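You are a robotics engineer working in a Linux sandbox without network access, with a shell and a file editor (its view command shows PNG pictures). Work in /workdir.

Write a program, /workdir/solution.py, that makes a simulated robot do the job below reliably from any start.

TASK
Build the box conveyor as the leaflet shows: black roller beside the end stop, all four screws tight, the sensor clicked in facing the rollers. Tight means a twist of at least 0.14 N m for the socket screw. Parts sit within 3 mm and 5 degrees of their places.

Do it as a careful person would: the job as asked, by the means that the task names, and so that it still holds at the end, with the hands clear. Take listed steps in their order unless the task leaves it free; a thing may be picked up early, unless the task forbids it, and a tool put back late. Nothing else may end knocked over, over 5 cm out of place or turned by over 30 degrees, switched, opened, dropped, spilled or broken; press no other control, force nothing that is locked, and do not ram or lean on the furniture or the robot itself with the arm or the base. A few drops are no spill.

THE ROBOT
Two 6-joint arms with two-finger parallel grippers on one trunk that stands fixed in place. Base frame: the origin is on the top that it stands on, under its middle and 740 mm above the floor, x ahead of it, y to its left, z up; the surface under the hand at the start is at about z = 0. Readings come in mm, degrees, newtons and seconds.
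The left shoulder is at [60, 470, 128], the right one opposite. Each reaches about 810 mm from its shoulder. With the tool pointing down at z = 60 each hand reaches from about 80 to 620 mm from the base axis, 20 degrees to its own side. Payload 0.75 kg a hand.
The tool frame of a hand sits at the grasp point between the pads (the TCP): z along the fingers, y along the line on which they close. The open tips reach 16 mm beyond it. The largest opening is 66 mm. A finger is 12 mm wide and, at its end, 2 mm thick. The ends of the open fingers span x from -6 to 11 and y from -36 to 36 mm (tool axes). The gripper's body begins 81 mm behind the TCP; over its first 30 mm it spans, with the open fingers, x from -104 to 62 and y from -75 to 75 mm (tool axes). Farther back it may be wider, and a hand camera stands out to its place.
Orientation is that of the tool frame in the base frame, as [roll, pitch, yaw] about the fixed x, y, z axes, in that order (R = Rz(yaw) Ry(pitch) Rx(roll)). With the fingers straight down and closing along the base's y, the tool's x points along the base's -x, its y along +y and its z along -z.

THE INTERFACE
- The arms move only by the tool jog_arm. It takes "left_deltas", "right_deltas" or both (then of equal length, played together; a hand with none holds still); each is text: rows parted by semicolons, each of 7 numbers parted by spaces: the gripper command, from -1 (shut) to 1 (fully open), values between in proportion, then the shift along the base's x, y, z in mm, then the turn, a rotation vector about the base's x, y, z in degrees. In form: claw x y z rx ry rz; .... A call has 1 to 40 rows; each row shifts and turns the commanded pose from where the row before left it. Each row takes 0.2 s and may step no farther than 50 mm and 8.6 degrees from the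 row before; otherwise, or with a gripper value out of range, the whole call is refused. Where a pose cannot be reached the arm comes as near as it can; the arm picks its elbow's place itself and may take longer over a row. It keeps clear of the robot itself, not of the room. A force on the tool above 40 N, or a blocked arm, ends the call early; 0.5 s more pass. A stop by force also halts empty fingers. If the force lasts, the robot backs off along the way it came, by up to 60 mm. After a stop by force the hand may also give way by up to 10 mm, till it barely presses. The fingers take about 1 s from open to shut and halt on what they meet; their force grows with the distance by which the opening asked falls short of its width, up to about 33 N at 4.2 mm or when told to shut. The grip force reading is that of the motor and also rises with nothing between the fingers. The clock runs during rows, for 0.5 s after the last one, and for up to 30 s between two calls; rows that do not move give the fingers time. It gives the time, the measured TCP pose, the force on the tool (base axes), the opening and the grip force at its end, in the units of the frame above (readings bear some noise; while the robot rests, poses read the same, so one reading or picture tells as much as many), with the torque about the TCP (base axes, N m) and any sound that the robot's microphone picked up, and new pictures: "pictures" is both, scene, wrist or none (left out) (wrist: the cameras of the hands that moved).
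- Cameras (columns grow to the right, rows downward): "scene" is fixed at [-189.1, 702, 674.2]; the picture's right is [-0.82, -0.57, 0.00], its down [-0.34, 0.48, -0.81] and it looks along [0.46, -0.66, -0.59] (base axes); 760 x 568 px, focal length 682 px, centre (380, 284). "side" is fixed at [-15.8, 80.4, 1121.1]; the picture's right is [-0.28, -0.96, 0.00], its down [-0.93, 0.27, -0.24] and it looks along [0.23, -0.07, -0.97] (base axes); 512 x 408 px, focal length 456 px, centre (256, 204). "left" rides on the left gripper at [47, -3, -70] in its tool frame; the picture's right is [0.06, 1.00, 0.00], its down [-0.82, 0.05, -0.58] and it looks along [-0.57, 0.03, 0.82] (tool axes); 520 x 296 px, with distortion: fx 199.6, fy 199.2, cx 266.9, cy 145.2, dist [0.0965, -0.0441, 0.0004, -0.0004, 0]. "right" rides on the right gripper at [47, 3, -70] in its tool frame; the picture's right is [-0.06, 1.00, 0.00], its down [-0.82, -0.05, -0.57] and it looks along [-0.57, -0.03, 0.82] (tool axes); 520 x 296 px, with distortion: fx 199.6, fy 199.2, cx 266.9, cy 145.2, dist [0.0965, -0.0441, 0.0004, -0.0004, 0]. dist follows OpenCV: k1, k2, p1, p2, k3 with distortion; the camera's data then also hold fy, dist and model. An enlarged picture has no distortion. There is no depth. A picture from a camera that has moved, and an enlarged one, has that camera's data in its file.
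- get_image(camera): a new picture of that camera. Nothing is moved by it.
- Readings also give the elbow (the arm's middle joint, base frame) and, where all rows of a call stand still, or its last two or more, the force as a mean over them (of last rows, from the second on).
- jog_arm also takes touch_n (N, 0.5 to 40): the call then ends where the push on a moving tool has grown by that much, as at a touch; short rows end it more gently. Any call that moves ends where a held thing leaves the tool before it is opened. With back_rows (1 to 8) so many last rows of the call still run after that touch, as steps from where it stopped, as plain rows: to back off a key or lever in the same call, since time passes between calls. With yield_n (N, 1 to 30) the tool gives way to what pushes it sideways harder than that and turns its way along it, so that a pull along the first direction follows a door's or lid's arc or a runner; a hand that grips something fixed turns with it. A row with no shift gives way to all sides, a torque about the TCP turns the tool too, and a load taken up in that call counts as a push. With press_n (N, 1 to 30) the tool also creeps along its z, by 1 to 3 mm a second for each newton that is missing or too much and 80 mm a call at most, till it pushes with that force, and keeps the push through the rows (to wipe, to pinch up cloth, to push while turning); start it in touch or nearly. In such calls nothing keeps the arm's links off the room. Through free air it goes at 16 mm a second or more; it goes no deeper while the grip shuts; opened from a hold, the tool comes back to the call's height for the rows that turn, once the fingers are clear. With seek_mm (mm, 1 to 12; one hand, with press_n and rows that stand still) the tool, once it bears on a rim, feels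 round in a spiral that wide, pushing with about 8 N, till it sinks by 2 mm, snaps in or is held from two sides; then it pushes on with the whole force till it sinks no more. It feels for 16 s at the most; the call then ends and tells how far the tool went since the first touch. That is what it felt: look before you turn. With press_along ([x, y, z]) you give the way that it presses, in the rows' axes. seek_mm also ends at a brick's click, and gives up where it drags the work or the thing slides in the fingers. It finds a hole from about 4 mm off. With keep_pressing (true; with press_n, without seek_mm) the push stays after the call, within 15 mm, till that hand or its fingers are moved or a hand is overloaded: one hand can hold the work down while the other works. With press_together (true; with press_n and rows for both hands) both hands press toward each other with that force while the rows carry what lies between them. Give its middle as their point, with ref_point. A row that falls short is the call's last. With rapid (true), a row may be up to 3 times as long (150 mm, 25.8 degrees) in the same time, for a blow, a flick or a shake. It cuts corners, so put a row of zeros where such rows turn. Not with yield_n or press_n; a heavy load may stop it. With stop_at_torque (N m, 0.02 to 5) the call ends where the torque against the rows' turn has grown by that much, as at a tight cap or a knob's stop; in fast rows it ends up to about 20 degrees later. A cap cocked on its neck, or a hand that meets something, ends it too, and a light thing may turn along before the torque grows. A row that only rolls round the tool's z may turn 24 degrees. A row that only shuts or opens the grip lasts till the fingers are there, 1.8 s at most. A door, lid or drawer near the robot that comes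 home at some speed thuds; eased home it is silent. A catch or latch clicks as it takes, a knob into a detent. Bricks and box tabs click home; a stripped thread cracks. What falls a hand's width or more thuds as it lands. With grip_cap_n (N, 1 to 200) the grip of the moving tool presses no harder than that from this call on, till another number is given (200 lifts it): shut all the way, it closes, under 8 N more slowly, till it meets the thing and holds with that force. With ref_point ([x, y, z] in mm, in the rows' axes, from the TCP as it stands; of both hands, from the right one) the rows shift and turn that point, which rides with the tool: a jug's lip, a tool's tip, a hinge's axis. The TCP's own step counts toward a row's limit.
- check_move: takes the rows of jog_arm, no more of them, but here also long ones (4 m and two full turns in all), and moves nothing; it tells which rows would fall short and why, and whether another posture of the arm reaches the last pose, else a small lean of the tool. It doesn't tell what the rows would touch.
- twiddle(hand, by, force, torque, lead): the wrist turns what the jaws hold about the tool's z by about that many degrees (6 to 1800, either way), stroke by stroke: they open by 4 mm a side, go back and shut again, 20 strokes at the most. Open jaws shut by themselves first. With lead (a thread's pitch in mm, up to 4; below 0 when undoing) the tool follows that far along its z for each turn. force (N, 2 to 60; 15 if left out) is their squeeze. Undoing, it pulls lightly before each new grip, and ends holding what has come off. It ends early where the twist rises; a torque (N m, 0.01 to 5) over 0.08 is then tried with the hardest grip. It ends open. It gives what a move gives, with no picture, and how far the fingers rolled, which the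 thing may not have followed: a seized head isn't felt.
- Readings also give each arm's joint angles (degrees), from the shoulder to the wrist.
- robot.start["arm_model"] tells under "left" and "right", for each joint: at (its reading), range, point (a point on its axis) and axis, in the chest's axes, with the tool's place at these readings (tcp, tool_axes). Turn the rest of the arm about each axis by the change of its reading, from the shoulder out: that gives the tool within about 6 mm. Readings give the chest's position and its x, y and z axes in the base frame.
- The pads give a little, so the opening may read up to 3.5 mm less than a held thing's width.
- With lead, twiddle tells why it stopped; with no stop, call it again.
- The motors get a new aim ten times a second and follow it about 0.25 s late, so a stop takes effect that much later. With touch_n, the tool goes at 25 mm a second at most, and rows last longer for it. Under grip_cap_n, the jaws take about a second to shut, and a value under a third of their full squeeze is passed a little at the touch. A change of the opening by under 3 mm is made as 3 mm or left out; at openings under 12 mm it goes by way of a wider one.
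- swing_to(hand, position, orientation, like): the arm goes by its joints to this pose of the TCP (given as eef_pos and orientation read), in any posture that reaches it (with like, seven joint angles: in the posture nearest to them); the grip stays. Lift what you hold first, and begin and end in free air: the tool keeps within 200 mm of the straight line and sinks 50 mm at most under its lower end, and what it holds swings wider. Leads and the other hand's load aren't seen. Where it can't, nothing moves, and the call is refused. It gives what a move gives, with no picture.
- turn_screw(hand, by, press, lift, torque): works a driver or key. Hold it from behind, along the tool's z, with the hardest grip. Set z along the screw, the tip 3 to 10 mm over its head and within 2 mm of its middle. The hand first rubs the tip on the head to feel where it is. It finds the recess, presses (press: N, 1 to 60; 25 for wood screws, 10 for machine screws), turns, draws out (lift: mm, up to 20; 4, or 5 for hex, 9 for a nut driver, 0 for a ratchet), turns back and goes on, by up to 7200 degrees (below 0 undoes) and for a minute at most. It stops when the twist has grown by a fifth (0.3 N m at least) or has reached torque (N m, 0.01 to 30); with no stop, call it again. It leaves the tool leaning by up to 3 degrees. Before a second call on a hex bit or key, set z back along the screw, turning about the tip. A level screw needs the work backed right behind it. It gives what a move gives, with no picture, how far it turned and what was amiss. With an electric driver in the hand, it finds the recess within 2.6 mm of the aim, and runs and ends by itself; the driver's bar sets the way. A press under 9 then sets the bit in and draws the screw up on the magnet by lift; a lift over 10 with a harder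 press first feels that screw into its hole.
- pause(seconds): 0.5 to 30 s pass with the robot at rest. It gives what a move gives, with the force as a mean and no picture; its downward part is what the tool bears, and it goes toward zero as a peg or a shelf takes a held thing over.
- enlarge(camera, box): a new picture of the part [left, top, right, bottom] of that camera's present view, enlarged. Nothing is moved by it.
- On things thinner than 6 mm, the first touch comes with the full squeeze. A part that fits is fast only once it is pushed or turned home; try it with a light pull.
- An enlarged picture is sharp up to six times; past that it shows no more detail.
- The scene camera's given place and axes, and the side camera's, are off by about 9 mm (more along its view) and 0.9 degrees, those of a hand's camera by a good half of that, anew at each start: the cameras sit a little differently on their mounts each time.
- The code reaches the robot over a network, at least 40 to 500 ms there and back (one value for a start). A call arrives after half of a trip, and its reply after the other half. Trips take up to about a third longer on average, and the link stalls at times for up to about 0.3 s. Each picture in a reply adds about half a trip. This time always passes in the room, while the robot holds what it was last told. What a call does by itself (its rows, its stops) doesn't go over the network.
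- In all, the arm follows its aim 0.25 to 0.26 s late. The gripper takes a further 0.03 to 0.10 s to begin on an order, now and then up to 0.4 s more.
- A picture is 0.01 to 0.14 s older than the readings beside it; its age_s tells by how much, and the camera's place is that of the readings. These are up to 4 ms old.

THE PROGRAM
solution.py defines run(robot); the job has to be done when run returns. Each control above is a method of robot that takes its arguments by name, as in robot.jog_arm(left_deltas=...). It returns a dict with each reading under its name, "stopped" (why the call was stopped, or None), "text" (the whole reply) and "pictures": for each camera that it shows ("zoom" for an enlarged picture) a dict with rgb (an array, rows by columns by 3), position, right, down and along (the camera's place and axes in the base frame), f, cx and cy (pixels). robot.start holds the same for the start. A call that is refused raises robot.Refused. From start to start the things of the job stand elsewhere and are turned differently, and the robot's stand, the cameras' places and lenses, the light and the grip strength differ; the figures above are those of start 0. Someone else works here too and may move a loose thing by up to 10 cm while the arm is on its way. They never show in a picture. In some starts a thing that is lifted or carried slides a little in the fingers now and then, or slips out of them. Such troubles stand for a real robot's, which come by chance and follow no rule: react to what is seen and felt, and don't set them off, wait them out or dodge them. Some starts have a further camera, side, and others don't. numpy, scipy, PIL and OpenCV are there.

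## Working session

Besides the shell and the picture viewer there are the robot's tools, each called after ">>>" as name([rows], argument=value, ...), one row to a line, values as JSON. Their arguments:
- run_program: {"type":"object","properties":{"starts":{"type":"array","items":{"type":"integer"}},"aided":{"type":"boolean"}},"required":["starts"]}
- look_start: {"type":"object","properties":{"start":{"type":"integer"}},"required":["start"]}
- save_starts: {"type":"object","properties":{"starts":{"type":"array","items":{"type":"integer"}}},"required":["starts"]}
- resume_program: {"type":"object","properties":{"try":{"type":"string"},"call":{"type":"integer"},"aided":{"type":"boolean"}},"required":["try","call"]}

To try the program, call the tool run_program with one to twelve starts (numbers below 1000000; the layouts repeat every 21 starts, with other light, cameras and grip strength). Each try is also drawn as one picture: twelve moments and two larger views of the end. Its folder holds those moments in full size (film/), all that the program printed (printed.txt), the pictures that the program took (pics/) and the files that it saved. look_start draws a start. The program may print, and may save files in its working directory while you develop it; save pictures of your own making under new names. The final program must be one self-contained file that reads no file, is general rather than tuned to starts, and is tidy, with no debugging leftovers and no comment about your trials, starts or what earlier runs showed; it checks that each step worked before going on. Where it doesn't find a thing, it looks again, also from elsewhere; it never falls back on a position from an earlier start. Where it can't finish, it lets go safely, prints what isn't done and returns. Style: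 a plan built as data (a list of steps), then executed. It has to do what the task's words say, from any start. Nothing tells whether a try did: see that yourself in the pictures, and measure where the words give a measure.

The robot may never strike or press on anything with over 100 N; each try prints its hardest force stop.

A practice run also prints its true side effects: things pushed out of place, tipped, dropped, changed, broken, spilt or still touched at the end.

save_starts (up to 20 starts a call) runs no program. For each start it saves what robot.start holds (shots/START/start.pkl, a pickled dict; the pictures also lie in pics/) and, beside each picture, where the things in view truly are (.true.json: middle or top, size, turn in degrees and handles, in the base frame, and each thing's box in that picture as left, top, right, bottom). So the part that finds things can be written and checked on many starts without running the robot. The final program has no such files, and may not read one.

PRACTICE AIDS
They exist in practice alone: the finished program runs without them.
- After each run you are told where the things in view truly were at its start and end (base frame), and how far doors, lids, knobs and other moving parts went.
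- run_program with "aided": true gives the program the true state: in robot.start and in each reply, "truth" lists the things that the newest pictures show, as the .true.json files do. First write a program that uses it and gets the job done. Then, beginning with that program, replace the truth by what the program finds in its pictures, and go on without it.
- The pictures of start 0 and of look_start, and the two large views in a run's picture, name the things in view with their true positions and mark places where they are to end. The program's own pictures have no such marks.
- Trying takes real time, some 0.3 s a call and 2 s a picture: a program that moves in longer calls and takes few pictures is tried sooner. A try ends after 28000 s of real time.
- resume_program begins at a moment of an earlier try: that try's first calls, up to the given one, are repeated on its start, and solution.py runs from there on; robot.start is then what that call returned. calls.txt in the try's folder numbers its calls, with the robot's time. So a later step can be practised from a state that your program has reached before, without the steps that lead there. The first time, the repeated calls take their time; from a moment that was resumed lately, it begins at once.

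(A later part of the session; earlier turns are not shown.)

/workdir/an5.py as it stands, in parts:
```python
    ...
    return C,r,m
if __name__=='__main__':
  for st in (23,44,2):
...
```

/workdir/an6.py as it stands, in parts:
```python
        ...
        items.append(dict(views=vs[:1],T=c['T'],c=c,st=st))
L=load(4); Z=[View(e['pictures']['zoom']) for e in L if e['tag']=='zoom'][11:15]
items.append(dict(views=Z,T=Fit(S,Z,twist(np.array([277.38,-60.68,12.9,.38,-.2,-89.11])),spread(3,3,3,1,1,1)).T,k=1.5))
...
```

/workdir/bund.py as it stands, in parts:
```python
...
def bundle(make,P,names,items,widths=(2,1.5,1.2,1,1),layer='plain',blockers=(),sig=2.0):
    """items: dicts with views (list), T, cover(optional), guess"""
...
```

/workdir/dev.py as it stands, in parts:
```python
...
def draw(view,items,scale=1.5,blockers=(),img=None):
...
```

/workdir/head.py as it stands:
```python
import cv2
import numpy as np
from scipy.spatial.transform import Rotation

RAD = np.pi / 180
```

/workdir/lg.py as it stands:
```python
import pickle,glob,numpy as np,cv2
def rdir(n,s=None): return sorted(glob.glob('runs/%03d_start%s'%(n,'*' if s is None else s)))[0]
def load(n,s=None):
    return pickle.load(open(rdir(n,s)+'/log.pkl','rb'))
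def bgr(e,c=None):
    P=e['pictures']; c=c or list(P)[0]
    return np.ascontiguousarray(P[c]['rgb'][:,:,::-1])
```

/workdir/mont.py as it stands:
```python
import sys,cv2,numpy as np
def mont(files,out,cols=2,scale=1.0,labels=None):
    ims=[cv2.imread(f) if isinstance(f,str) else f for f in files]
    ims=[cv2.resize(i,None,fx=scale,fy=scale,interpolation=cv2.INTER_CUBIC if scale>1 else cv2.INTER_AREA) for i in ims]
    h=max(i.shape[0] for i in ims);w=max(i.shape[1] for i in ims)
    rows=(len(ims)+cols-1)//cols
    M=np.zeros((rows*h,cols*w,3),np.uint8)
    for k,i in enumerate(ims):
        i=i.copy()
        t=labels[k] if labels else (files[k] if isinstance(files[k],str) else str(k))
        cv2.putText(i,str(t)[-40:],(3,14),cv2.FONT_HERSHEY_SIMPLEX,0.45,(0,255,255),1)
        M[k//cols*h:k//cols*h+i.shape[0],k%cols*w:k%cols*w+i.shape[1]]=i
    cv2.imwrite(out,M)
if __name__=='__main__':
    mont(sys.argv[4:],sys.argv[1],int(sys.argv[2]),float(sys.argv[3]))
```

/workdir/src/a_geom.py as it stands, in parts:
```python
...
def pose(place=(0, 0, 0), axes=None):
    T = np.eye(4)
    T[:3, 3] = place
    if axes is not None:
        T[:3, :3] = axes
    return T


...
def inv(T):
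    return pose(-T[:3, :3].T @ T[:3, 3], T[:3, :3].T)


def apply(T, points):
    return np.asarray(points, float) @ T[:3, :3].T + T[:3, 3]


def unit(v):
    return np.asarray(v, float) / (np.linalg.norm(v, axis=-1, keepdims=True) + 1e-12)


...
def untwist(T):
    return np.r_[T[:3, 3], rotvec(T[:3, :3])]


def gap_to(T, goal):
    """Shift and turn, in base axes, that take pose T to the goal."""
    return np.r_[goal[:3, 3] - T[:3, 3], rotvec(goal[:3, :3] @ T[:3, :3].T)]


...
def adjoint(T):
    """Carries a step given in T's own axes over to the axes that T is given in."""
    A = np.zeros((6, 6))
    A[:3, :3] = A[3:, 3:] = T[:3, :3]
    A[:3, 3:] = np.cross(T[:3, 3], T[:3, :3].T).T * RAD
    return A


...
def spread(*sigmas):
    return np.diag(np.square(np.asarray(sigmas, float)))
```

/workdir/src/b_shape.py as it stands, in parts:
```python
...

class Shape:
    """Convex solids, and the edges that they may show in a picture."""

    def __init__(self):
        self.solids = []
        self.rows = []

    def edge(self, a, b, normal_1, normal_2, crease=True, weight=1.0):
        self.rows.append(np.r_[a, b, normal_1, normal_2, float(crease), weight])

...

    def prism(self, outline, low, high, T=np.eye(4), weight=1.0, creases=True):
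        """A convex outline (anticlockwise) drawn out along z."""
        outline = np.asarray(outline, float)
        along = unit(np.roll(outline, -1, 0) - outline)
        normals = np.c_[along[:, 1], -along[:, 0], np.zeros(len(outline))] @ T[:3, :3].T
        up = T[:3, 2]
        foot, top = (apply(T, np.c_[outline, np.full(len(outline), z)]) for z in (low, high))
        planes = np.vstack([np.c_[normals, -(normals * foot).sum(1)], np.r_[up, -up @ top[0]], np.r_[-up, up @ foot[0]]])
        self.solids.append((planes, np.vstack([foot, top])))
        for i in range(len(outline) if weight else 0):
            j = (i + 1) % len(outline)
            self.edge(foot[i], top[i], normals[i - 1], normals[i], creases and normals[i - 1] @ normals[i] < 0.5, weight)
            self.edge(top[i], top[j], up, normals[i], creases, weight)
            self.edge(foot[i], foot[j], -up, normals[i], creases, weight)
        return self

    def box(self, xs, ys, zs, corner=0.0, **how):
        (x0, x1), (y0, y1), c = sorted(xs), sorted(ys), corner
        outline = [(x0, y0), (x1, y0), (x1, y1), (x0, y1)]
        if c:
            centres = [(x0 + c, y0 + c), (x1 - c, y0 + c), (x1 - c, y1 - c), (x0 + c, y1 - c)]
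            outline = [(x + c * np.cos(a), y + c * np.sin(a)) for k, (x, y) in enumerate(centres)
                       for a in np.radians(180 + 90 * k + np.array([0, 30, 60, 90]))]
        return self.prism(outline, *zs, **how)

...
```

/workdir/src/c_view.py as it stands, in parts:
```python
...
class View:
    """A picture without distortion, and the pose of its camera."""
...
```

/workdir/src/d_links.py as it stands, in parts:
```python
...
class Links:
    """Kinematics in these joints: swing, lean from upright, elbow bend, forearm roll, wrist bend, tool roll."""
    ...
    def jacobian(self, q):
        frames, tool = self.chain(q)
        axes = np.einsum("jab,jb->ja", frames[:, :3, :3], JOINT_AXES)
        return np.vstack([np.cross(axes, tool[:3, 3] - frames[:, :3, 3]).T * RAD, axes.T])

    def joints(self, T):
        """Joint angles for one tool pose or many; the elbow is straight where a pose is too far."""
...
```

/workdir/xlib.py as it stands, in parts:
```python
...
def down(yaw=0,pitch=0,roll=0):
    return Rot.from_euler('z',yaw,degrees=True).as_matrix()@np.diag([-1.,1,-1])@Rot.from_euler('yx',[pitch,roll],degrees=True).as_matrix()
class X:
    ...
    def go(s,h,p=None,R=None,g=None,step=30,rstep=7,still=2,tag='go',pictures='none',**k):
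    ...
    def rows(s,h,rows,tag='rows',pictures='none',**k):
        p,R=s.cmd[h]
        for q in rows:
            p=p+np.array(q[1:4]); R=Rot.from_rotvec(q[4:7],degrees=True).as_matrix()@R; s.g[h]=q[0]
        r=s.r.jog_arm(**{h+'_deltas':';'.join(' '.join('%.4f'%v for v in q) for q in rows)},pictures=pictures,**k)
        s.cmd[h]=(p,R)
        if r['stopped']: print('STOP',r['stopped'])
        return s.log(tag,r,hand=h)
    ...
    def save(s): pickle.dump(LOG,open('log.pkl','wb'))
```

```bash
cd /workdir && cat > plot.py <<'EOF'
import cv2,numpy as np
def plot(series,w=600,h=200,title=''):
    im=np.full((h,w,3),255,np.uint8); a=np.concatenate([np.ravel(s) for s in series]); lo,hi=np.nanmin(a),np.nanmax(a)+1e-9
    for k,s in enumerate(series):
        p=np.c_[np.linspace(5,w-5,len(s)),h-5-(np.array(s)-lo)/(hi-lo)*(h-10)].astype(np.int32); c=[(200,0,0),(0,0,220),(0,150,0),(0,140,255)][k%4]
        cv2.polylines(im,[p],False,c,1,cv2.LINE_AA)
        for q in p: cv2.circle(im,tuple(int(v) for v in q),1,c,-1)
    cv2.putText(im,'%s [%.2f, %.2f]'%(title,lo,hi),(30,12),0,.45,(0,0,0)); return im
EOF
cat > t.py <<'EOF'
from dev import *
from plot import plot
L=load(9,3); ims=[]
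for j in range(6):
    A=np.array([e['left'] for e in L])[:70,:,j]
    ims.append(plot([A[:,0],A[:,1]],800,230,'j%d'%j)); ims.append(plot([A[:,0]-A[:,1],-A[:,2]/np.std(A[:,2])*np.std(A[:,0]-A[:,1])],800,230,'lead; torque std %.2f'%np.std(A[:,2])))
mont(ims,'v/a.png',2)
from scipy.optimize import least_squares
for s in(3,10):
  L=load(9,s)
  for h in('left','right'):
    for part in(0,70):
      A=np.array([e[h] for e in L])[part:part+70]; o=[]
      for j in range(6):
        c,q=A[:,0,j],A[:,1,j]
        def res(x): return np.clip(q[:-1],c[1:]+x[0]-x[1],c[1:]+x[0]+x[1])-q[1:]
        r=least_squares(res,[np.mean(q-c),np.std(q-c)]); o.append('%5.2f %.2f (%.3f)'%(*r.x,np.std(r.fun)))
      print(s,h[0],part,' | '.join(o))
EOF
python3 t.py
```

```text
3 l 0  0.27 0.12 (0.108) |  0.01 0.91 (0.093) |  0.11 0.36 (0.154) | -0.41 0.12 (0.147) |  0.09 0.23 (0.135) |  0.27 0.18 (0.154)
3 l 70 -0.05 0.16 (0.072) |  0.35 1.23 (0.108) |  0.72 0.21 (0.198) |  0.09 0.11 (0.123) | -0.43 0.18 (0.181) | -0.05 0.18 (0.122)
3 r 0 -0.63 0.17 (0.101) | -0.41 1.01 (0.107) | -0.04 0.38 (0.123) |  0.79 0.16 (0.128) |  0.61 0.22 (0.131) | -0.85 0.17 (0.190)
3 r 70 -0.17 0.20 (0.066) | -0.01 1.28 (0.129) |  0.63 0.35 (0.207) |  0.26 0.15 (0.108) | -0.23 0.27 (0.176) | -0.24 0.17 (0.164)
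10 l 0 -0.14 0.12 (0.110) |  0.15 0.91 (0.141) |  0.11 0.42 (0.156) |  0.32 0.17 (0.131) |  0.03 0.20 (0.140) | -0.26 0.16 (0.160)
10 l 70 -0.29 0.16 (0.083) |  0.64 1.32 (0.142) |  0.39 0.21 (0.230) |  0.66 0.13 (0.126) | -0.15 0.20 (0.196) | -0.27 0.22 (0.128)
10 r 0 -0.63 0.15 (0.112) | -0.51 0.97 (0.122) | -0.12 0.38 (0.170) |  0.69 0.17 (0.119) |  0.77 0.17 (0.165) | -0.86 0.16 (0.175)
10 r 70 -0.14 0.13 (0.089) | -0.29 1.19 (0.139) |  0.78 0.29 (0.203) |  0.14 0.17 (0.114) | -0.15 0.15 (0.218) | -0.21 0.19 (0.155)
```

View /workdir/v/a.png

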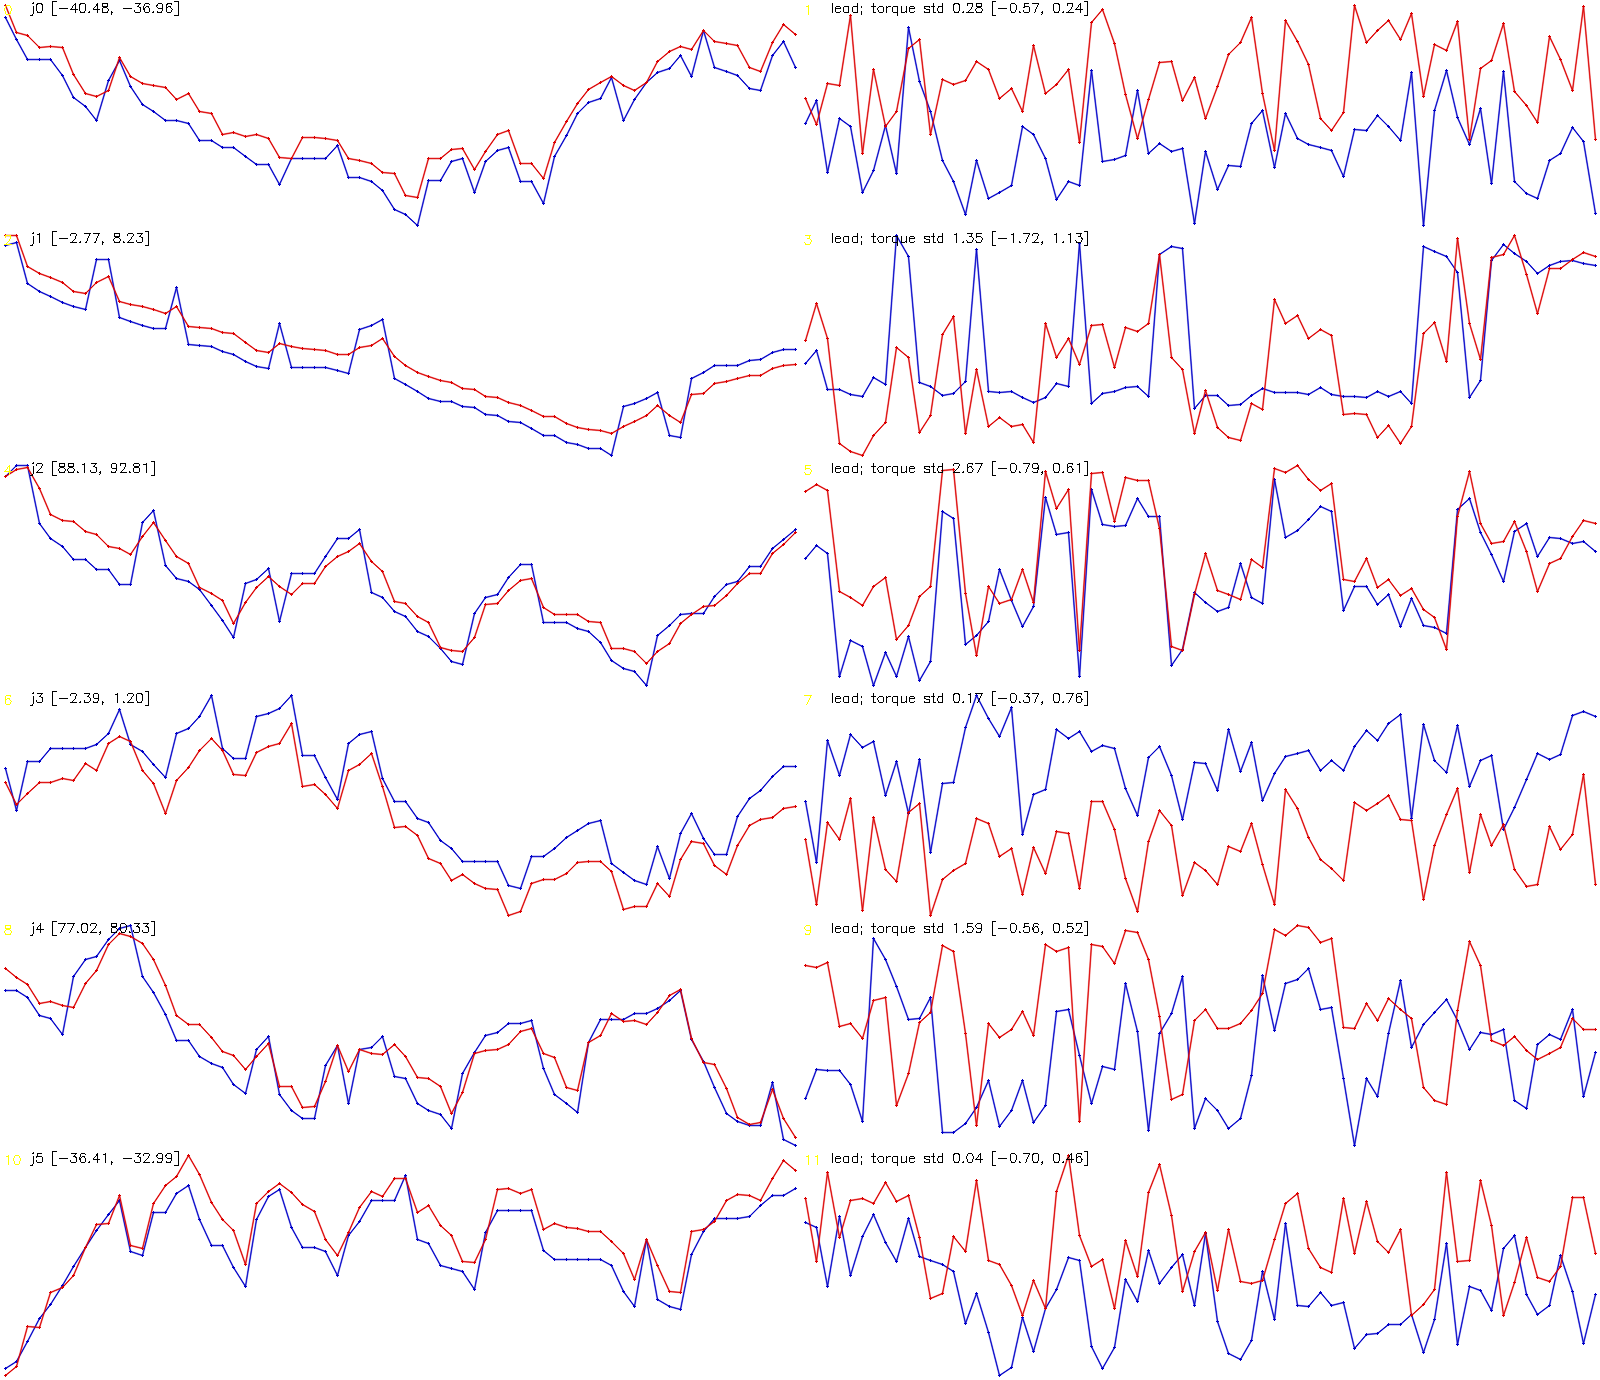

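```bash
cd /workdir && cat > t.py <<'EOF'
from dev import *
from scipy.optimize import least_squares
for s,h in((3,'left'),(10,'right')):
  L=load(9,s)
  for part in(0,70):
      A=np.array([e[h] for e in L])[part:part+70]; c,q=A[:,0],A[:,1]; R=[]
      for j in range(6):
        def res(x): return q[1:,j]-np.clip(q[:-1,j],c[1:,j]+x[0]-x[1],c[1:,j]+x[0]+x[1])
        R.append(least_squares(res,[np.mean((q-c)[:,j]),np.std((q-c)[:,j])]).fun)
      R=np.array(R).T; print(s,h,part); print(np.corrcoef(R.T))
      for name,X in(('dc',np.diff(c,axis=0)),('c',c[1:]),('dq',np.diff(q,axis=0))):
        X=np.c_[X,np.ones(69)]; B=np.linalg.lstsq(X,R,rcond=None)[0]; print(name,R.std(0),(R-X@B).std(0))
L=load(5)
def tool(st,h): return pose(st[h+'_eef_pos'],Rotation.from_euler('xyz',st[h+'_orientation'],degrees=True).as_matrix())
for e in L[8:34]:
    if 'right_eef_pos' in e: print(e['tag'],e['cmd']['right'][0],e['right_eef_pos'],e['right_orientation'],np.array(e['right_joint angles'])[[0,1,3,4,5,6]],e['left_eef_pos'],e['left_orientation'])
EOF
python3 t.py
```

```text
3 left 0
[[ 1.    0.15 -0.15 -0.81  0.09  0.57]
 [ 0.15  1.   -0.45 -0.09  0.27  0.26]
 [-0.15 -0.45  1.    0.19 -0.63 -0.23]
 [-0.81 -0.09  0.19  1.   -0.12 -0.55]
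 [ 0.09  0.27 -0.63 -0.12  1.    0.16]
 [ 0.57  0.26 -0.23 -0.55  0.16  1.  ]]
dc [0.11 0.09 0.15 0.15 0.14 0.15] [0.11 0.08 0.13 0.14 0.12 0.14]
c [0.11 0.09 0.15 0.15 0.14 0.15] [0.09 0.08 0.12 0.13 0.13 0.14]
dq [0.11 0.09 0.15 0.15 0.14 0.15] [0.09 0.09 0.13 0.13 0.12 0.12]
3 left 70
[[ 1.    0.19 -0.06 -0.58  0.12  0.27]
 [ 0.19  1.   -0.41 -0.12  0.57  0.26]
 [-0.06 -0.41  1.    0.04 -0.69 -0.04]
 [-0.58 -0.12  0.04  1.   -0.14 -0.31]
 [ 0.12  0.57 -0.69 -0.14  1.    0.13]
 [ 0.27  0.26 -0.04 -0.31  0.13  1.  ]]
dc [0.07 0.11 0.2  0.12 0.18 0.12] [0.07 0.1  0.19 0.11 0.17 0.11]
c [0.07 0.11 0.2  0.12 0.18 0.12] [0.07 0.1  0.16 0.12 0.15 0.12]
dq [0.07 0.11 0.2  0.12 0.18 0.12] [0.07 0.09 0.17 0.11 0.14 0.11]
10 right 0
[[ 1.   -0.    0.18 -0.42 -0.29  0.51]
 [-0.    1.   -0.62  0.17  0.32 -0.09]
 [ 0.18 -0.62  1.   -0.06 -0.63  0.1 ]
 [-0.42  0.17 -0.06  1.    0.08 -0.55]
 [-0.29  0.32 -0.63  0.08  1.   -0.16]
 [ 0.51 -0.09  0.1  -0.55 -0.16  1.  ]]
dc [0.11 0.12 0.17 0.12 0.16 0.18] [0.11 0.12 0.16 0.12 0.15 0.17]
c [0.11 0.12 0.17 0.12 0.16 0.18] [0.11 0.11 0.15 0.12 0.15 0.16]
dq [0.11 0.12 0.17 0.12 0.16 0.18] [0.1  0.1  0.16 0.1  0.15 0.15]
10 right 70
[[ 1.    0.11  0.14 -0.55 -0.1   0.52]
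 [ 0.11  1.   -0.51 -0.16  0.45  0.01]
 [ 0.14 -0.51  1.   -0.05 -0.66  0.22]
 [-0.55 -0.16 -0.05  1.    0.06 -0.4 ]
 [-0.1   0.45 -0.66  0.06  1.   -0.09]
 [ 0.52  0.01  0.22 -0.4  -0.09  1.  ]]
dc [0.09 0.14 0.2  0.11 0.22 0.15] [0.08 0.13 0.18 0.11 0.19 0.15]
c [0.09 0.14 0.2  0.11 0.22 0.15] [0.08 0.11 0.15 0.11 0.18 0.13]
dq [0.09 0.14 0.2  0.11 0.22 0.15] [0.08 0.12 0.17 0.1  0.18 0.14]
st0 [ 325. -150.  150.] [321.0, -152.4, 145.0] [177.5, -1.2, -90.2] [ 50.   13.2  88.8   1.1  80.6 -40. ] [230.8, 400.5, 305.8] [-179.9, -0.2, -179.9]
st0 [ 326. -150.  150.] [322.2, -153.1, 145.2] [177.6, -1.2, -90.2] [ 49.9  13.2  88.7   1.1  80.6 -40.2] [230.7, 400.6, 305.8] [-179.9, -0.2, -179.9]
st0 [ 327. -150.  150.] [324.0, -153.1, 147.1] [177.7, -0.9, -90.2] [ 49.7  13.1  88.4   1.1  80.7 -40.4] [230.8, 400.6, 305.7] [-179.8, -0.2, -179.9]
st0 [ 328. -150.  150.] [324.3, -153.1, 147.4] [177.8, -0.9, -90.2] [ 49.6  13.1  88.4   1.1  80.7 -40.4] [230.8, 400.6, 305.8] [-179.8, -0.2, -179.9]
st0 [ 327. -150.  150.] [324.5, -153.0, 147.6] [177.8, -0.9, -90.2] [ 49.6  13.1  88.3   1.1  80.7 -40.5] [230.7, 400.7, 305.8] [-179.8, -0.2, -179.9]
st0 [ 326. -150.  150.] [324.5, -153.0, 147.7] [177.8, -0.9, -90.2] [ 49.6  13.1  88.3   1.1  80.7 -40.5] [230.6, 400.7, 305.8] [-179.8, -0.2, -179.9]
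st0 [ 325. -150.  150.] [324.5, -153.0, 147.9] [177.8, -0.8, -90.2] [ 49.6  13.1  88.3   1.1  80.7 -40.5] [230.6, 400.7, 305.8] [-179.8, -0.2, -179.9]
st0 [ 324. -150.  150.] [324.2, -152.8, 147.9] [177.8, -0.8, -90.1] [ 49.6  13.1  88.3   1.1  80.7 -40.4] [230.5, 400.8, 305.8] [-179.8, -0.2, -179.9]
st0 [ 323. -150.  150.] [323.2, -152.4, 147.9] [177.8, -0.8, -90.2] [ 49.8  13.1  88.4   1.1  80.7 -40.2] [230.5, 400.8, 305.8] [-179.8, -0.2, -179.9]
st0 [ 322. -150.  150.] [321.5, -152.2, 146.4] [177.7, -1.0, -90.2] [ 50.   13.   88.7   1.1  80.6 -40.1] [230.4, 400.8, 305.8] [-179.8, -0.2, -179.9]
st0 [ 321. -150.  150.] [321.4, -152.2, 146.4] [177.7, -1.0, -90.2] [ 50.   13.   88.7   1.1  80.6 -40.1] [230.4, 400.8, 305.9] [-179.8, -0.2, -179.9]
st0 [ 320. -150.  150.] [320.4, -151.5, 146.6] [177.7, -1.0, -90.2] [ 50.2  13.   88.7   1.1  80.6 -39.9] [230.3, 400.9, 305.9] [-179.8, -0.2, -179.9]
st0 [ 319. -150.  150.] [318.9, -153.0, 143.8] [177.4, -1.3, -90.2] [ 50.2  13.   89.3   1.1  80.4 -39.8] [230.3, 400.9, 305.9] [-179.8, -0.2, -179.9]
st0 [ 318. -150.  150.] [318.4, -152.9, 143.3] [177.4, -1.3, -90.2] [ 50.3  12.9  89.5   1.1  80.3 -39.8] [230.0, 400.8, 305.9] [-179.8, -0.2, -179.9]
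st0 [ 317. -150.  150.] [317.0, -152.3, 143.0] [177.4, -1.3, -90.2] [ 50.5  12.9  89.5   1.1  80.2 -39.6] [230.0, 400.8, 306.0] [-179.8, -0.2, -179.9]
st0 [ 316. -150.  150.] [316.1, -152.8, 143.4] [177.4, -1.3, -90.1] [ 50.5  12.7  89.8   1.1  80.2 -39.6] [229.9, 400.9, 306.0] [-179.8, -0.2, -179.9]
st0 [ 315. -150.  150.] [314.4, -152.0, 143.2] [177.4, -1.3, -90.1] [ 50.7  12.6  89.9   1.2  80.2 -39.4] [229.9, 400.9, 306.0] [-179.8, -0.2, -179.9]
st0 [ 314. -150.  150.] [314.1, -151.8, 143.2] [177.4, -1.3, -90.1] [ 50.8  12.6  90.    1.2  80.2 -39.3] [229.8, 400.9, 306.0] [-179.8, -0.2, -179.9]
st0 [ 315. -150.  150.] [314.0, -151.8, 143.3] [177.4, -1.3, -90.1] [ 50.8  12.6  90.    1.2  80.1 -39.3] [229.8, 400.9, 306.0] [-179.8, -0.2, -179.9]
st0 [ 316. -150.  150.] [313.9, -151.8, 143.4] [177.4, -1.3, -90.1] [ 50.8  12.5  90.    1.2  80.1 -39.3] [229.7, 400.9, 306.1] [-179.8, -0.2, -179.9]
st0 [ 317. -150.  150.] [314.0, -151.7, 143.7] [177.5, -1.3, -90.1] [ 50.8  12.5  90.    1.2  80.1 -39.3] [229.7, 400.9, 306.1] [-179.8, -0.2, -179.9]
st0 [ 318. -150.  150.] [313.8, -151.8, 144.0] [177.5, -1.2, -90.1] [ 50.8  12.5  90.    1.2  80.1 -39.3] [229.7, 401.0, 306.1] [-179.8, -0.2, -179.9]
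st0 [ 319. -150.  150.] [315.6, -153.1, 144.0] [177.5, -1.2, -90.2] [ 50.5  12.5  89.9   1.2  80.2 -39.5] [229.6, 401.0, 306.1] [-179.8, -0.2, -179.9]
st0 [ 320. -150.  150.] [316.7, -153.5, 144.6] [177.5, -1.1, -90.2] [ 50.4  12.5  89.8   1.2  80.2 -39.7] [229.6, 401.0, 306.2] [-179.8, -0.2, -179.9]
st1 [ 320. -149.  150.] [317.5, -153.2, 145.7] [177.7, -1.0, -90.2] [ 50.4  12.5  89.7   1.2  80.2 -39.7] [229.6, 401.0, 306.2] [-179.8, -0.2, -179.9]
st1 [ 320. -148.  150.] [317.7, -152.1, 146.8] [177.8, -0.8, -90.2] [ 50.4  12.4  89.5   1.2  80.2 -39.7] [229.5, 401.0, 306.2] [-179.8, -0.1, -179.9]
```

```bash
cd /workdir && cat > t.py <<'EOF'
from dev import *
from scipy.optimize import least_squares
L0=load(8,19)[0]
for s,h in((3,'left'),(10,'right')):
  L=load(9,s); K=Links(L0['arm_model'][h],np.array(L0['chest position']))
  for part in(0,70):
      A=np.array([e[h] for e in L])[part:part+70]; c,q=A[:,0],A[:,1]; R=[]; J=K.jacobian(q.mean(0))
      def res(x): return q[1:]-np.clip(q[:-1],c[1:]+x[:6]-x[6:],c[1:]+x[:6]+x[6:])
      x0=np.r_[np.mean(q-c,0),np.std(q-c,0)]
      r=least_squares(lambda x:(res(x)@J.T*[1,1,1,2,2,2]).ravel(),x0); print(s,h,r.x[6:],(res(r.x)@J.T).std(0))
      # tolerance model: aim only renewed when far from the command
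      for tp,tr in((0,0),(.3,.2),(.5,.3),(1,.5),(1,.2),(2,.5)):
        a=[c[0]]
        for k in range(1,70):
            e=J@(c[k]-a[-1]); a.append(c[k] if np.linalg.norm(e[:3])>tp or np.linalg.norm(e[3:])>tr else a[-1])
        a=np.array(a)
        def res2(x): return q[1:]-np.clip(q[:-1],a[1:]+x[:6]-x[6:],a[1:]+x[:6]+x[6:])
      for lam in (0.5,1,2,4,8):
       for wr in (1,):
        a=[c[0]]; W=np.diag([1,1,1,wr,wr,wr]); G=np.linalg.solve(J.T@W@W@J+lam**2*np.eye(6)*.1,J.T@W@W@J)
        for k in range(1,70): a.append(a[-1]+G@(c[k]-a[-1]))
        a=np.array(a)
        def res2(x): return q[1:]-np.clip(q[:-1],a[1:]+x[:6]-x[6:],a[1:]+x[:6]+x[6:])
        r=least_squares(lambda x:(res2(x)@J.T*[1,1,1,2,2,2]).ravel(),x0); print('   lam',lam,r.x[6:],(res2(r.x)@J.T).std(0))
EOF
python3 t.py
```

```text
3 left [0.12 0.86 0.35 0.12 0.21 0.16] [0.49 0.41 0.67 0.13 0.14 0.13]
   lam 0.5 [0.12 0.85 0.35 0.11 0.21 0.14] [0.48 0.41 0.66 0.13 0.14 0.12]
   lam 1 [0.12 0.85 0.34 0.1  0.21 0.11] [0.47 0.41 0.66 0.12 0.13 0.12]
   lam 2 [0.12 0.83 0.36 0.09 0.17 0.04] [0.49 0.45 0.72 0.14 0.16 0.13]
   lam 4 [ 0.11  0.78  0.37  0.08  0.23 -0.04] [0.59 0.54 0.8  0.2  0.24 0.19]
   lam 8 [0.07 0.72 0.31 0.14 0.32 0.29] [0.71 0.64 0.85 0.31 0.3  0.36]
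3 left [0.15 1.15 0.23 0.07 0.19 0.19] [0.49 0.48 0.9  0.16 0.17 0.12]
   lam 0.5 [0.15 1.15 0.24 0.07 0.17 0.18] [0.49 0.47 0.87 0.16 0.16 0.12]
   lam 1 [0.15 1.13 0.27 0.06 0.15 0.15] [0.52 0.48 0.81 0.16 0.15 0.12]
   lam 2 [0.15 1.14 0.25 0.05 0.16 0.07] [0.55 0.49 0.81 0.22 0.17 0.13]
   lam 4 [ 0.13  1.18  0.26  0.05  0.24 -2.62] [0.61 0.59 1.23 0.34 0.21 0.19]
   lam 8 [0.11 1.11 0.37 0.18 0.4  0.45] [0.74 0.8  1.85 0.47 0.26 0.32]
10 right [0.16 0.91 0.39 0.14 0.17 0.16] [0.61 0.64 0.6  0.12 0.14 0.14]
   lam 0.5 [0.16 0.91 0.38 0.13 0.16 0.14] [0.61 0.63 0.6  0.12 0.14 0.14]
   lam 1 [0.16 0.89 0.38 0.13 0.16 0.12] [0.6  0.61 0.61 0.12 0.14 0.14]
   lam 2 [0.15 0.86 0.36 0.12 0.18 0.04] [0.57 0.57 0.75 0.16 0.21 0.14]
   lam 4 [0.13 0.79 0.34 0.13 0.33 0.03] [0.66 0.59 0.99 0.26 0.26 0.24]
   lam 8 [0.14 0.63 0.47 0.16 0.75 0.21] [1.18 0.8  1.29 0.35 0.34 0.38]
10 right [0.14 1.12 0.32 0.15 0.17 0.19] [0.61 0.6  0.91 0.18 0.16 0.13]
   lam 0.5 [0.14 1.11 0.31 0.15 0.18 0.18] [0.61 0.61 0.89 0.18 0.16 0.13]
   lam 1 [0.13 1.1  0.32 0.14 0.16 0.16] [0.62 0.61 0.87 0.19 0.16 0.13]
   lam 2 [0.13 1.09 0.27 0.11 0.17 0.07] [0.62 0.65 0.91 0.22 0.17 0.14]
   lam 4 [0.12 1.07 0.25 0.06 0.3  0.02] [0.68 0.8  1.07 0.27 0.25 0.21]
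   lam 8 [0.12 1.07 0.3  0.13 0.44 0.99] [0.74 0.98 1.39 0.31 0.42 0.32]
```

```bash
cd /workdir && cat > body.py <<'EOF'
def tool(st,h): return pose(st[h+'_eef_pos'],Rotation.from_euler('xyz',st[h+'_orientation'],degrees=True).as_matrix())
def run(robot):
    x=X(robot); h='right'
    try:
        x.go('left',[300,300,250],down())
        x.go(h,[330,-100,130],down())
        for tag,d,n,m in (('zero',[0,0,0,0,0,0],8,1),('x.1',[.1,0,0,0,0,0],50,1),('x.1s',[.1,0,0,0,0,0],30,3),('y.2',[0,.2,0,0,0,0],50,1),('z',[0,0,-.5,0,0,0],60,1),('rz',[0,0,0,0,0,.05],30,1)):
            for k in range(n): x.rows(h,[[1]+d]+[[1,0,0,0,0,0,0]]*(m-1),tag=tag)
    finally:
        x.save()
EOF
cat head.py src/a_geom.py src/d_links.py xlib.py body.py > solution.py
```

```text
(no output)
```

>>> run_program(starts=[3])

```text
start 3: the program ran to its end; ended at 239 s after 230 calls; force stops 0; side effects: none; picture: runs/010_start3/film.png
truly, at the start (base frame, mm): steel roller middle [334.0, 479.0, 14.0], turned -100.0 degrees; steel roller middle [203.0, 305.0, 22.0], turned -86.0 degrees; steel roller middle [206.0, 258.0, 22.0], turned -86.0 degrees; steel roller middle [210.0, 210.0, 22.0], turned -86.0 degrees; steel roller middle [530.0, 378.0, 18.0], turned -65.0 degrees; steel roller middle [510.0, 298.0, 22.0], turned -101.0 degrees; brake roller middle [470.0, 188.0, 14.0], turned -91.0 degrees; guide rail middle [432.0, -15.0, 15.0], turned 99.0 degrees; guide rail middle [526.0, -20.0, 19.0], turned -90.0 degrees; end stop middle [504.0, -275.0, 16.0], turned -83.0 degrees; socket screw middle [425.0, -259.0, 5.0], turned 20.0 degrees; socket screw middle [368.0, -248.0, 5.0], turned 12.0 degrees; socket screw middle [235.0, -339.0, 18.0], turned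 -92.0 degrees; socket screw middle [234.0, -377.0, 18.0], turned -92.0 degrees; box sensor middle [375.0, -309.0, 11.0], turned 70.0 degrees; roller rest middle [205.0, 282.0, 14.0], turned -86.0 degrees
truly, at the end (base frame, mm): steel roller middle [334.0, 479.0, 14.0], turned -100.0 degrees; steel roller middle [203.0, 305.0, 22.0], turned -86.0 degrees; steel roller middle [206.0, 258.0, 22.0], turned -86.0 degrees; steel roller middle [210.0, 210.0, 22.0], turned -86.0 degrees; steel roller middle [530.0, 378.0, 18.0], turned -65.0 degrees; steel roller middle [510.0, 298.0, 22.0], turned -101.0 degrees; brake roller middle [470.0, 188.0, 14.0], turned -91.0 degrees; guide rail middle [432.0, -15.0, 15.0], turned 99.0 degrees; guide rail middle [526.0, -20.0, 19.0], turned -90.0 degrees; end stop middle [504.0, -275.0, 16.0], turned -83.0 degrees; socket screw middle [425.0, -259.0, 5.0], turned 20.0 degrees; socket screw middle [368.0, -248.0, 5.0], turned 12.0 degrees; socket screw middle [235.0, -339.0, 18.0], turned -92.0 degrees; socket screw middle [234.0, -377.0, 18.0], turned -92.0 degrees; box sensor middle [375.0, -309.0, 11.0], turned 70.0 degrees; rail rest middle [496.0, -20.0, 6.0], turned -90.0 degrees
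```

```bash
cd /workdir && cat > t.py <<'EOF'
from dev import *
from plot import plot
def tool(st,h): return pose(st[h+'_eef_pos'],Rotation.from_euler('xyz',st[h+'_orientation'],degrees=True).as_matrix())
L=load(10); h='right'; K=Links(L[0]['arm_model'][h],np.array(L[0]['chest position'])); L=L[2:]
c=np.array([K.joints(pose(*e['cmd'][h])) for e in L]); q=np.array([K.joints(tool(e,h)) for e in L]); g=np.array([gap_to(pose(*e['cmd'][h]),tool(e,h)) for e in L])
ims=[]
for j in range(6): ims+=[plot([c[:,j],q[:,j]],900,230,'j%d'%j),plot([g[:,j]],900,230,'err %d'%j)]
mont(ims,'v/a.png',2); print(L[-1]['wall']-L[0]['wall'],L[-1]['t']-L[0]['t'])
EOF
python3 t.py
```

```text
164.69543886184692 235.20000000000002
```

View /workdir/v/a.png

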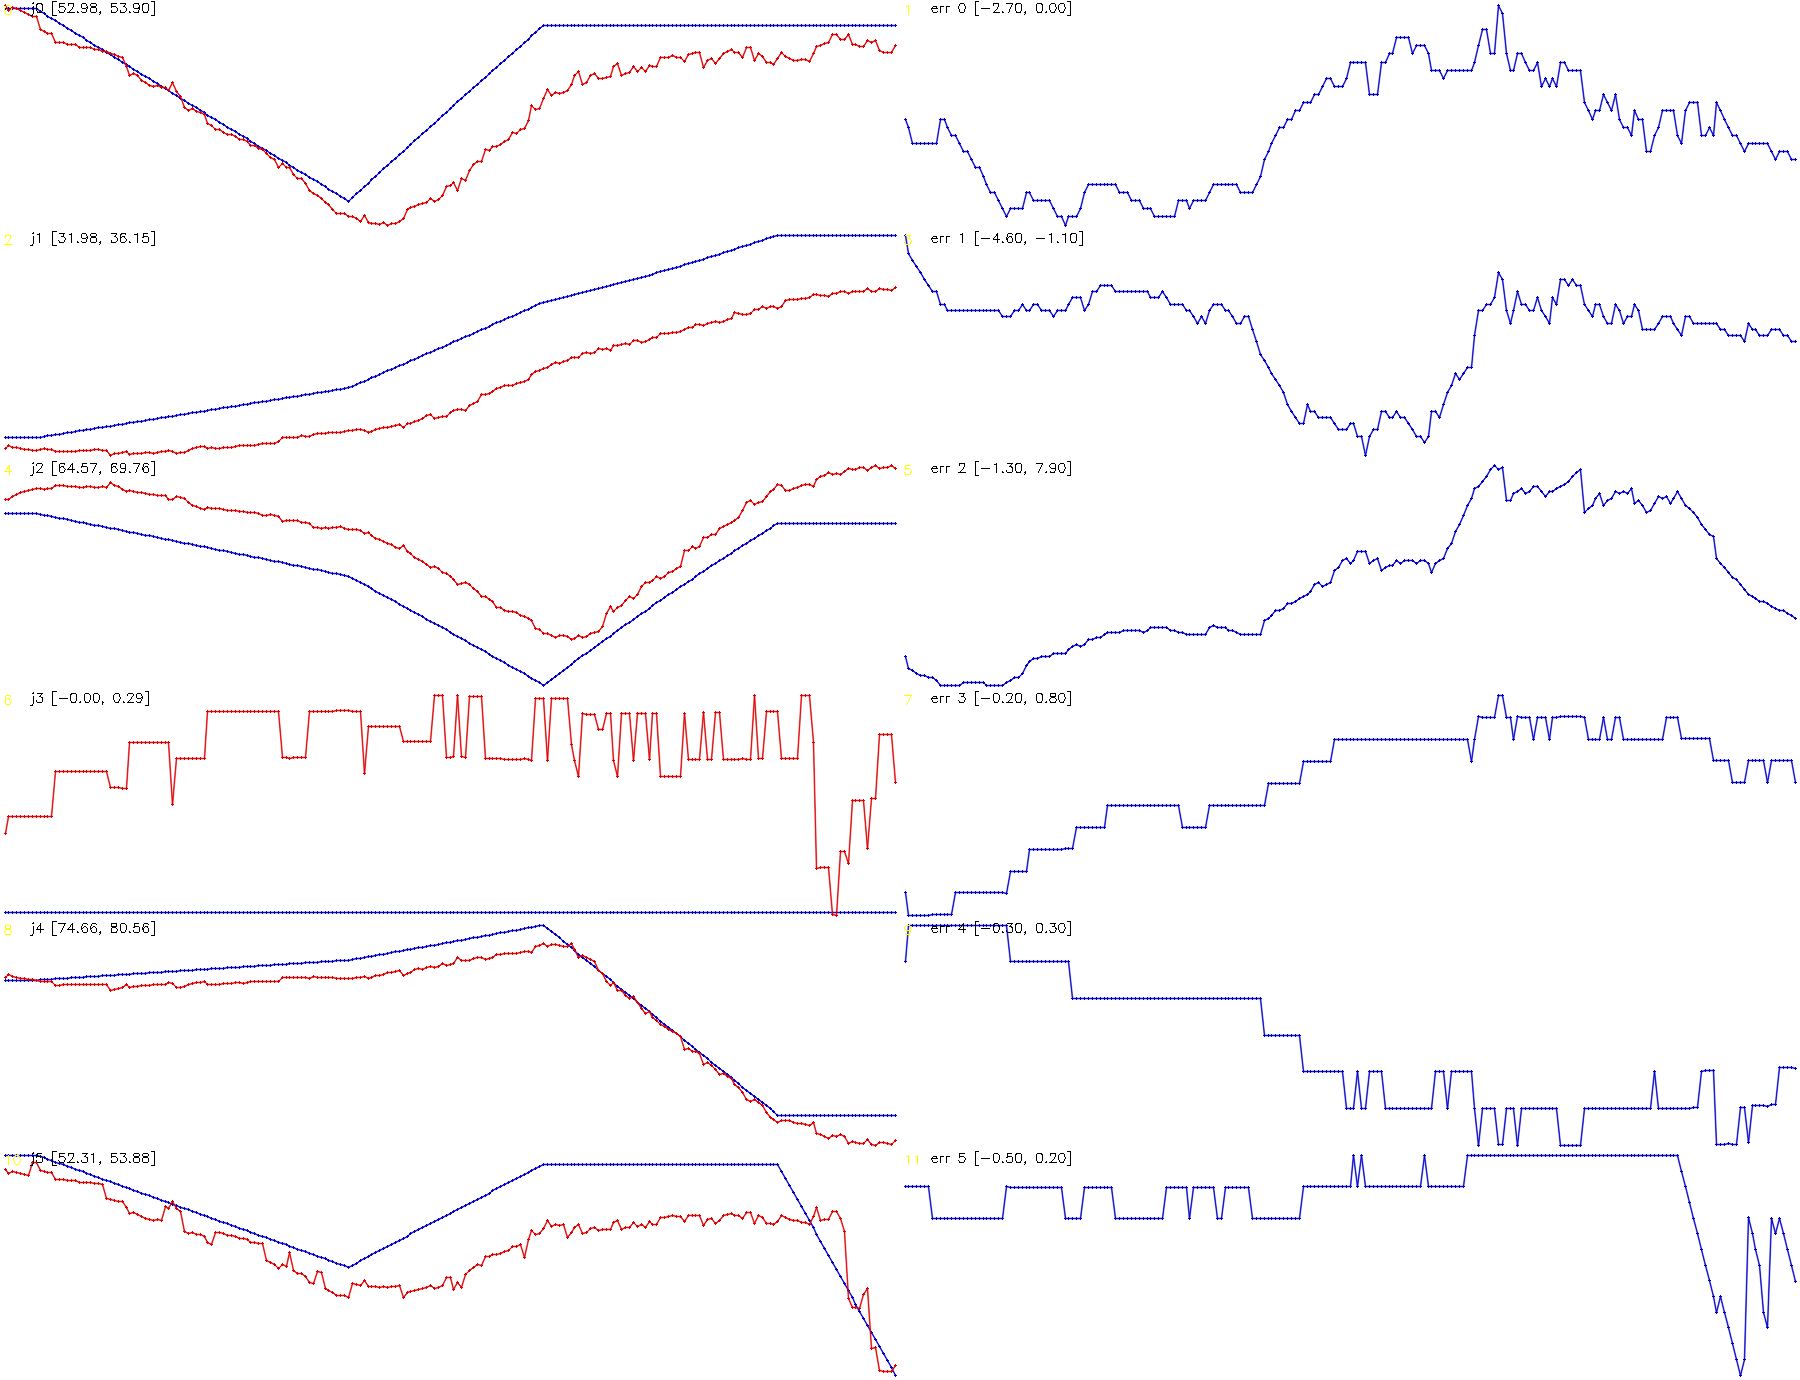

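```bash
cd /workdir && python3 - <<'EOF'
s=open('src/b_shape.py').read()
old=s[s.index("    def prism("):s.index("    def box(")]
new='''    def prism(self, outline, low, high, T=np.eye(4), weight=1.0, creases=True, upper=None):
        """A convex outline (anticlockwise) drawn out along z; it may taper to an upper outline."""
        foot, top = (apply(T, np.c_[o, np.full(len(o), z)]) for o, z in ((outline, low), (outline if upper is None else upper, high)))
        normals, up = unit(np.cross(np.roll(foot, -1, 0) - foot, top - foot)), T[:3, 2]
        planes = np.vstack([np.c_[normals, -(normals * foot).sum(1)], np.r_[up, -up @ top[0]], np.r_[-up, up @ foot[0]]])
        self.solids.append((planes, np.vstack([foot, top])))
        for i in range(len(foot) if weight else 0):
            j = (i + 1) % len(foot)
            self.edge(foot[i], top[i], normals[i - 1], normals[i], creases and normals[i - 1] @ normals[i] < 0.5, weight)
            self.edge(top[i], top[j], up, normals[i], creases, weight)
            self.edge(foot[i], foot[j], -up, normals[i], creases, weight)
        return self

'''
s=s.replace(old,new)
s=s.replace('''        (x0, x1), (y0, y1), c = sorted(xs), sorted(ys), corner
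        outline = [(x0, y0), (x1, y0), (x1, y1), (x0, y1)]
''','''        (x0, x1), (y0, y1), c = sorted(xs), sorted(ys), corner
        outline = rectangle(xs, ys)
''')
s=s.replace('''class Shape:''','''def rectangle(xs, ys):
    (x0, x1), (y0, y1) = sorted(xs), sorted(ys)
    return [(x0, y0), (x1, y0), (x1, y1), (x0, y1)]


class Shape:''')
open('src/b_shape.py','w').write(s)
EOF
cat >> dev.py <<'EOF'
def tool(st,h): return pose(st[h+'_eef_pos'],Rotation.from_euler('xyz',st[h+'_orientation'],degrees=True).as_matrix())
EOF
cat > fing.py <<'EOF'
from dev import *
from bund import bundle
LAYERS['dark']=lambda v:-np.sqrt(np.minimum(cv2.GaussianBlur(v.rgb.astype(np.float32),(0,0),.6)[...,1],110)+8)/1.2
def fshape(P,gap=65.9):
    g=type('g',(),P); s=Shape()
    for k in(1,-1):
        s.prism(rectangle((g.XA,g.XB),(k*(gap/2+g.YI),k*(gap/2+g.YO))),-30,16,upper=rectangle((g.X0,g.X1),(k*(gap/2+g.Y0),k*(gap/2+g.Y1))),creases=False)
        s.box((-34,24),(k*(gap/2+4),k*(gap/2+26)),(-80,-29),weight=0)
    return s
P=dict(XA=-24,XB=14.5,YI=4,YO=19,X0=-3.5,X1=9,Y0=0,Y1=2)
if __name__=='__main__':
    items=[]
    for st in (0,1,6,7,11,15,17,19):
        L=load(8,st)
        for h in('left','right'):
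            M=inv(tool(L[0],h))@View(L[0]['pictures'][h]).T
            if st==0: print(M,[repr(L[0]['pictures'][h][k]) for k in('position','right')],list(L[1]['pictures']['zoom']['right']))
            vs=[View(e['pictures']['zoom'],M) for e in L if e.get('cam')==h and e['tag'] in('first','fing','fingz','close') and e['state'][h+'_finger_gap']>65]
            for v in vs: v.blind[(200 if v.f<300 else 296):]=True
            cov=spread(4,4,4,.6,.6,.6); A=adjoint(M); cov=A@cov@A.T
            f=Fit(fshape(P),vs,np.eye(4),cov,layer='dark',widths=(10,6,3,2))
            items.append(dict(views=vs,T=f.T,cover=cov,guess=np.eye(4),M=M,st=st,h=h))
    for k in range(4): P=bundle(fshape,P,list(P),items,layer='dark',widths=(3,2,2,1.5) if k==0 else (1.2,)*4)
    for it in items: print(it['st'],it['h'],untwist(inv(it['M'])@inv(it['T'])@it['M']),'%.2f'%it['share'])
    mont([draw(v,[(fshape(P),it['T'])],1.2) for it in items[:4] for v in it['views'][1:4]],'v/a.png',3)
EOF
python3 fing.py
```

```text
[[  0.06  -0.82  -0.58  47.21]
 [  1.     0.05   0.04  -2.89]
 [  0.    -0.58   0.82 -70.22]
 [  0.     0.     0.     1.  ]] ['array([280.7, 130.5, 304.4])', 'array([-0.06,  1.  ,  0.01])'] [np.float64(-0.0612), np.float64(0.9981), np.float64(0.0092)]
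[[ -0.06  -0.82  -0.57  46.78]
 [  1.    -0.05  -0.03   2.75]
 [ -0.    -0.58   0.82 -70.11]
 [  0.     0.     0.     1.  ]] ['array([ 280.3, -134.5,  304.3])', 'array([ 0.06,  1.  , -0.01])'] [np.float64(-0.0612), np.float64(0.9981), np.float64(0.0092)]
share 0.859 XA=-18.55 XB=16.29 YI=3.81 YO=19.30 X0=-3.62 X1=6.30 Y0=-0.10 Y1=1.78
share 0.854 XA=-16.73 XB=16.92 YI=3.04 YO=18.32 X0=-3.30 X1=6.66 Y0=-0.13 Y1=1.51
share 0.854 XA=-16.01 XB=17.43 YI=2.79 YO=17.87 X0=-2.86 X1=7.06 Y0=-0.24 Y1=1.39
share 0.854 XA=-15.66 XB=17.77 YI=2.70 YO=17.62 X0=-2.56 X1=7.34 Y0=-0.30 Y1=1.33
0 left [-0.92 -1.74 -1.52  0.14  0.45 -0.15] 0.88
0 right [-2.45  0.23  9.65 -0.21  0.06 -0.04] 0.87
1 left [-0.09 -0.58  5.9   0.    0.07  0.5 ] 0.87
1 right [ 0.28 -5.3   2.1   0.42 -0.56  0.14] 0.86
6 left [-2.05  0.93 -1.34  0.04  0.21  0.21] 0.88
6 right [-4.77 -2.2  -2.32  0.33 -0.23 -0.46] 0.86
7 left [ 1.4  -3.81 -1.92 -0.03  0.38  0.2 ] 0.88
7 right [ 3.    0.29 -3.6   0.32  0.3  -0.22] 0.87
11 left [ 4.72  0.67 -2.12 -0.26  0.33  0.3 ] 0.87
11 right [ 3.15  2.2  -2.23 -0.33  0.15  0.15] 0.80
15 left [-0.74 -2.65  0.61  0.16  0.23 -0.16] 0.85
15 right [3.83 4.22 7.1  0.07 0.17 0.25] 0.81
17 left [ 1.4   1.51  0.86 -0.15  0.25  0.17] 0.88
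17 right [ 3.34  3.07  6.3  -1.69 -2.68  1.83] 0.74
19 left [ 4.91 -0.32 -9.58 -0.16  0.42  0.14] 0.87
19 right [ 3.63  5.56 -2.02 -0.32  0.07 -0.21] 0.87
```

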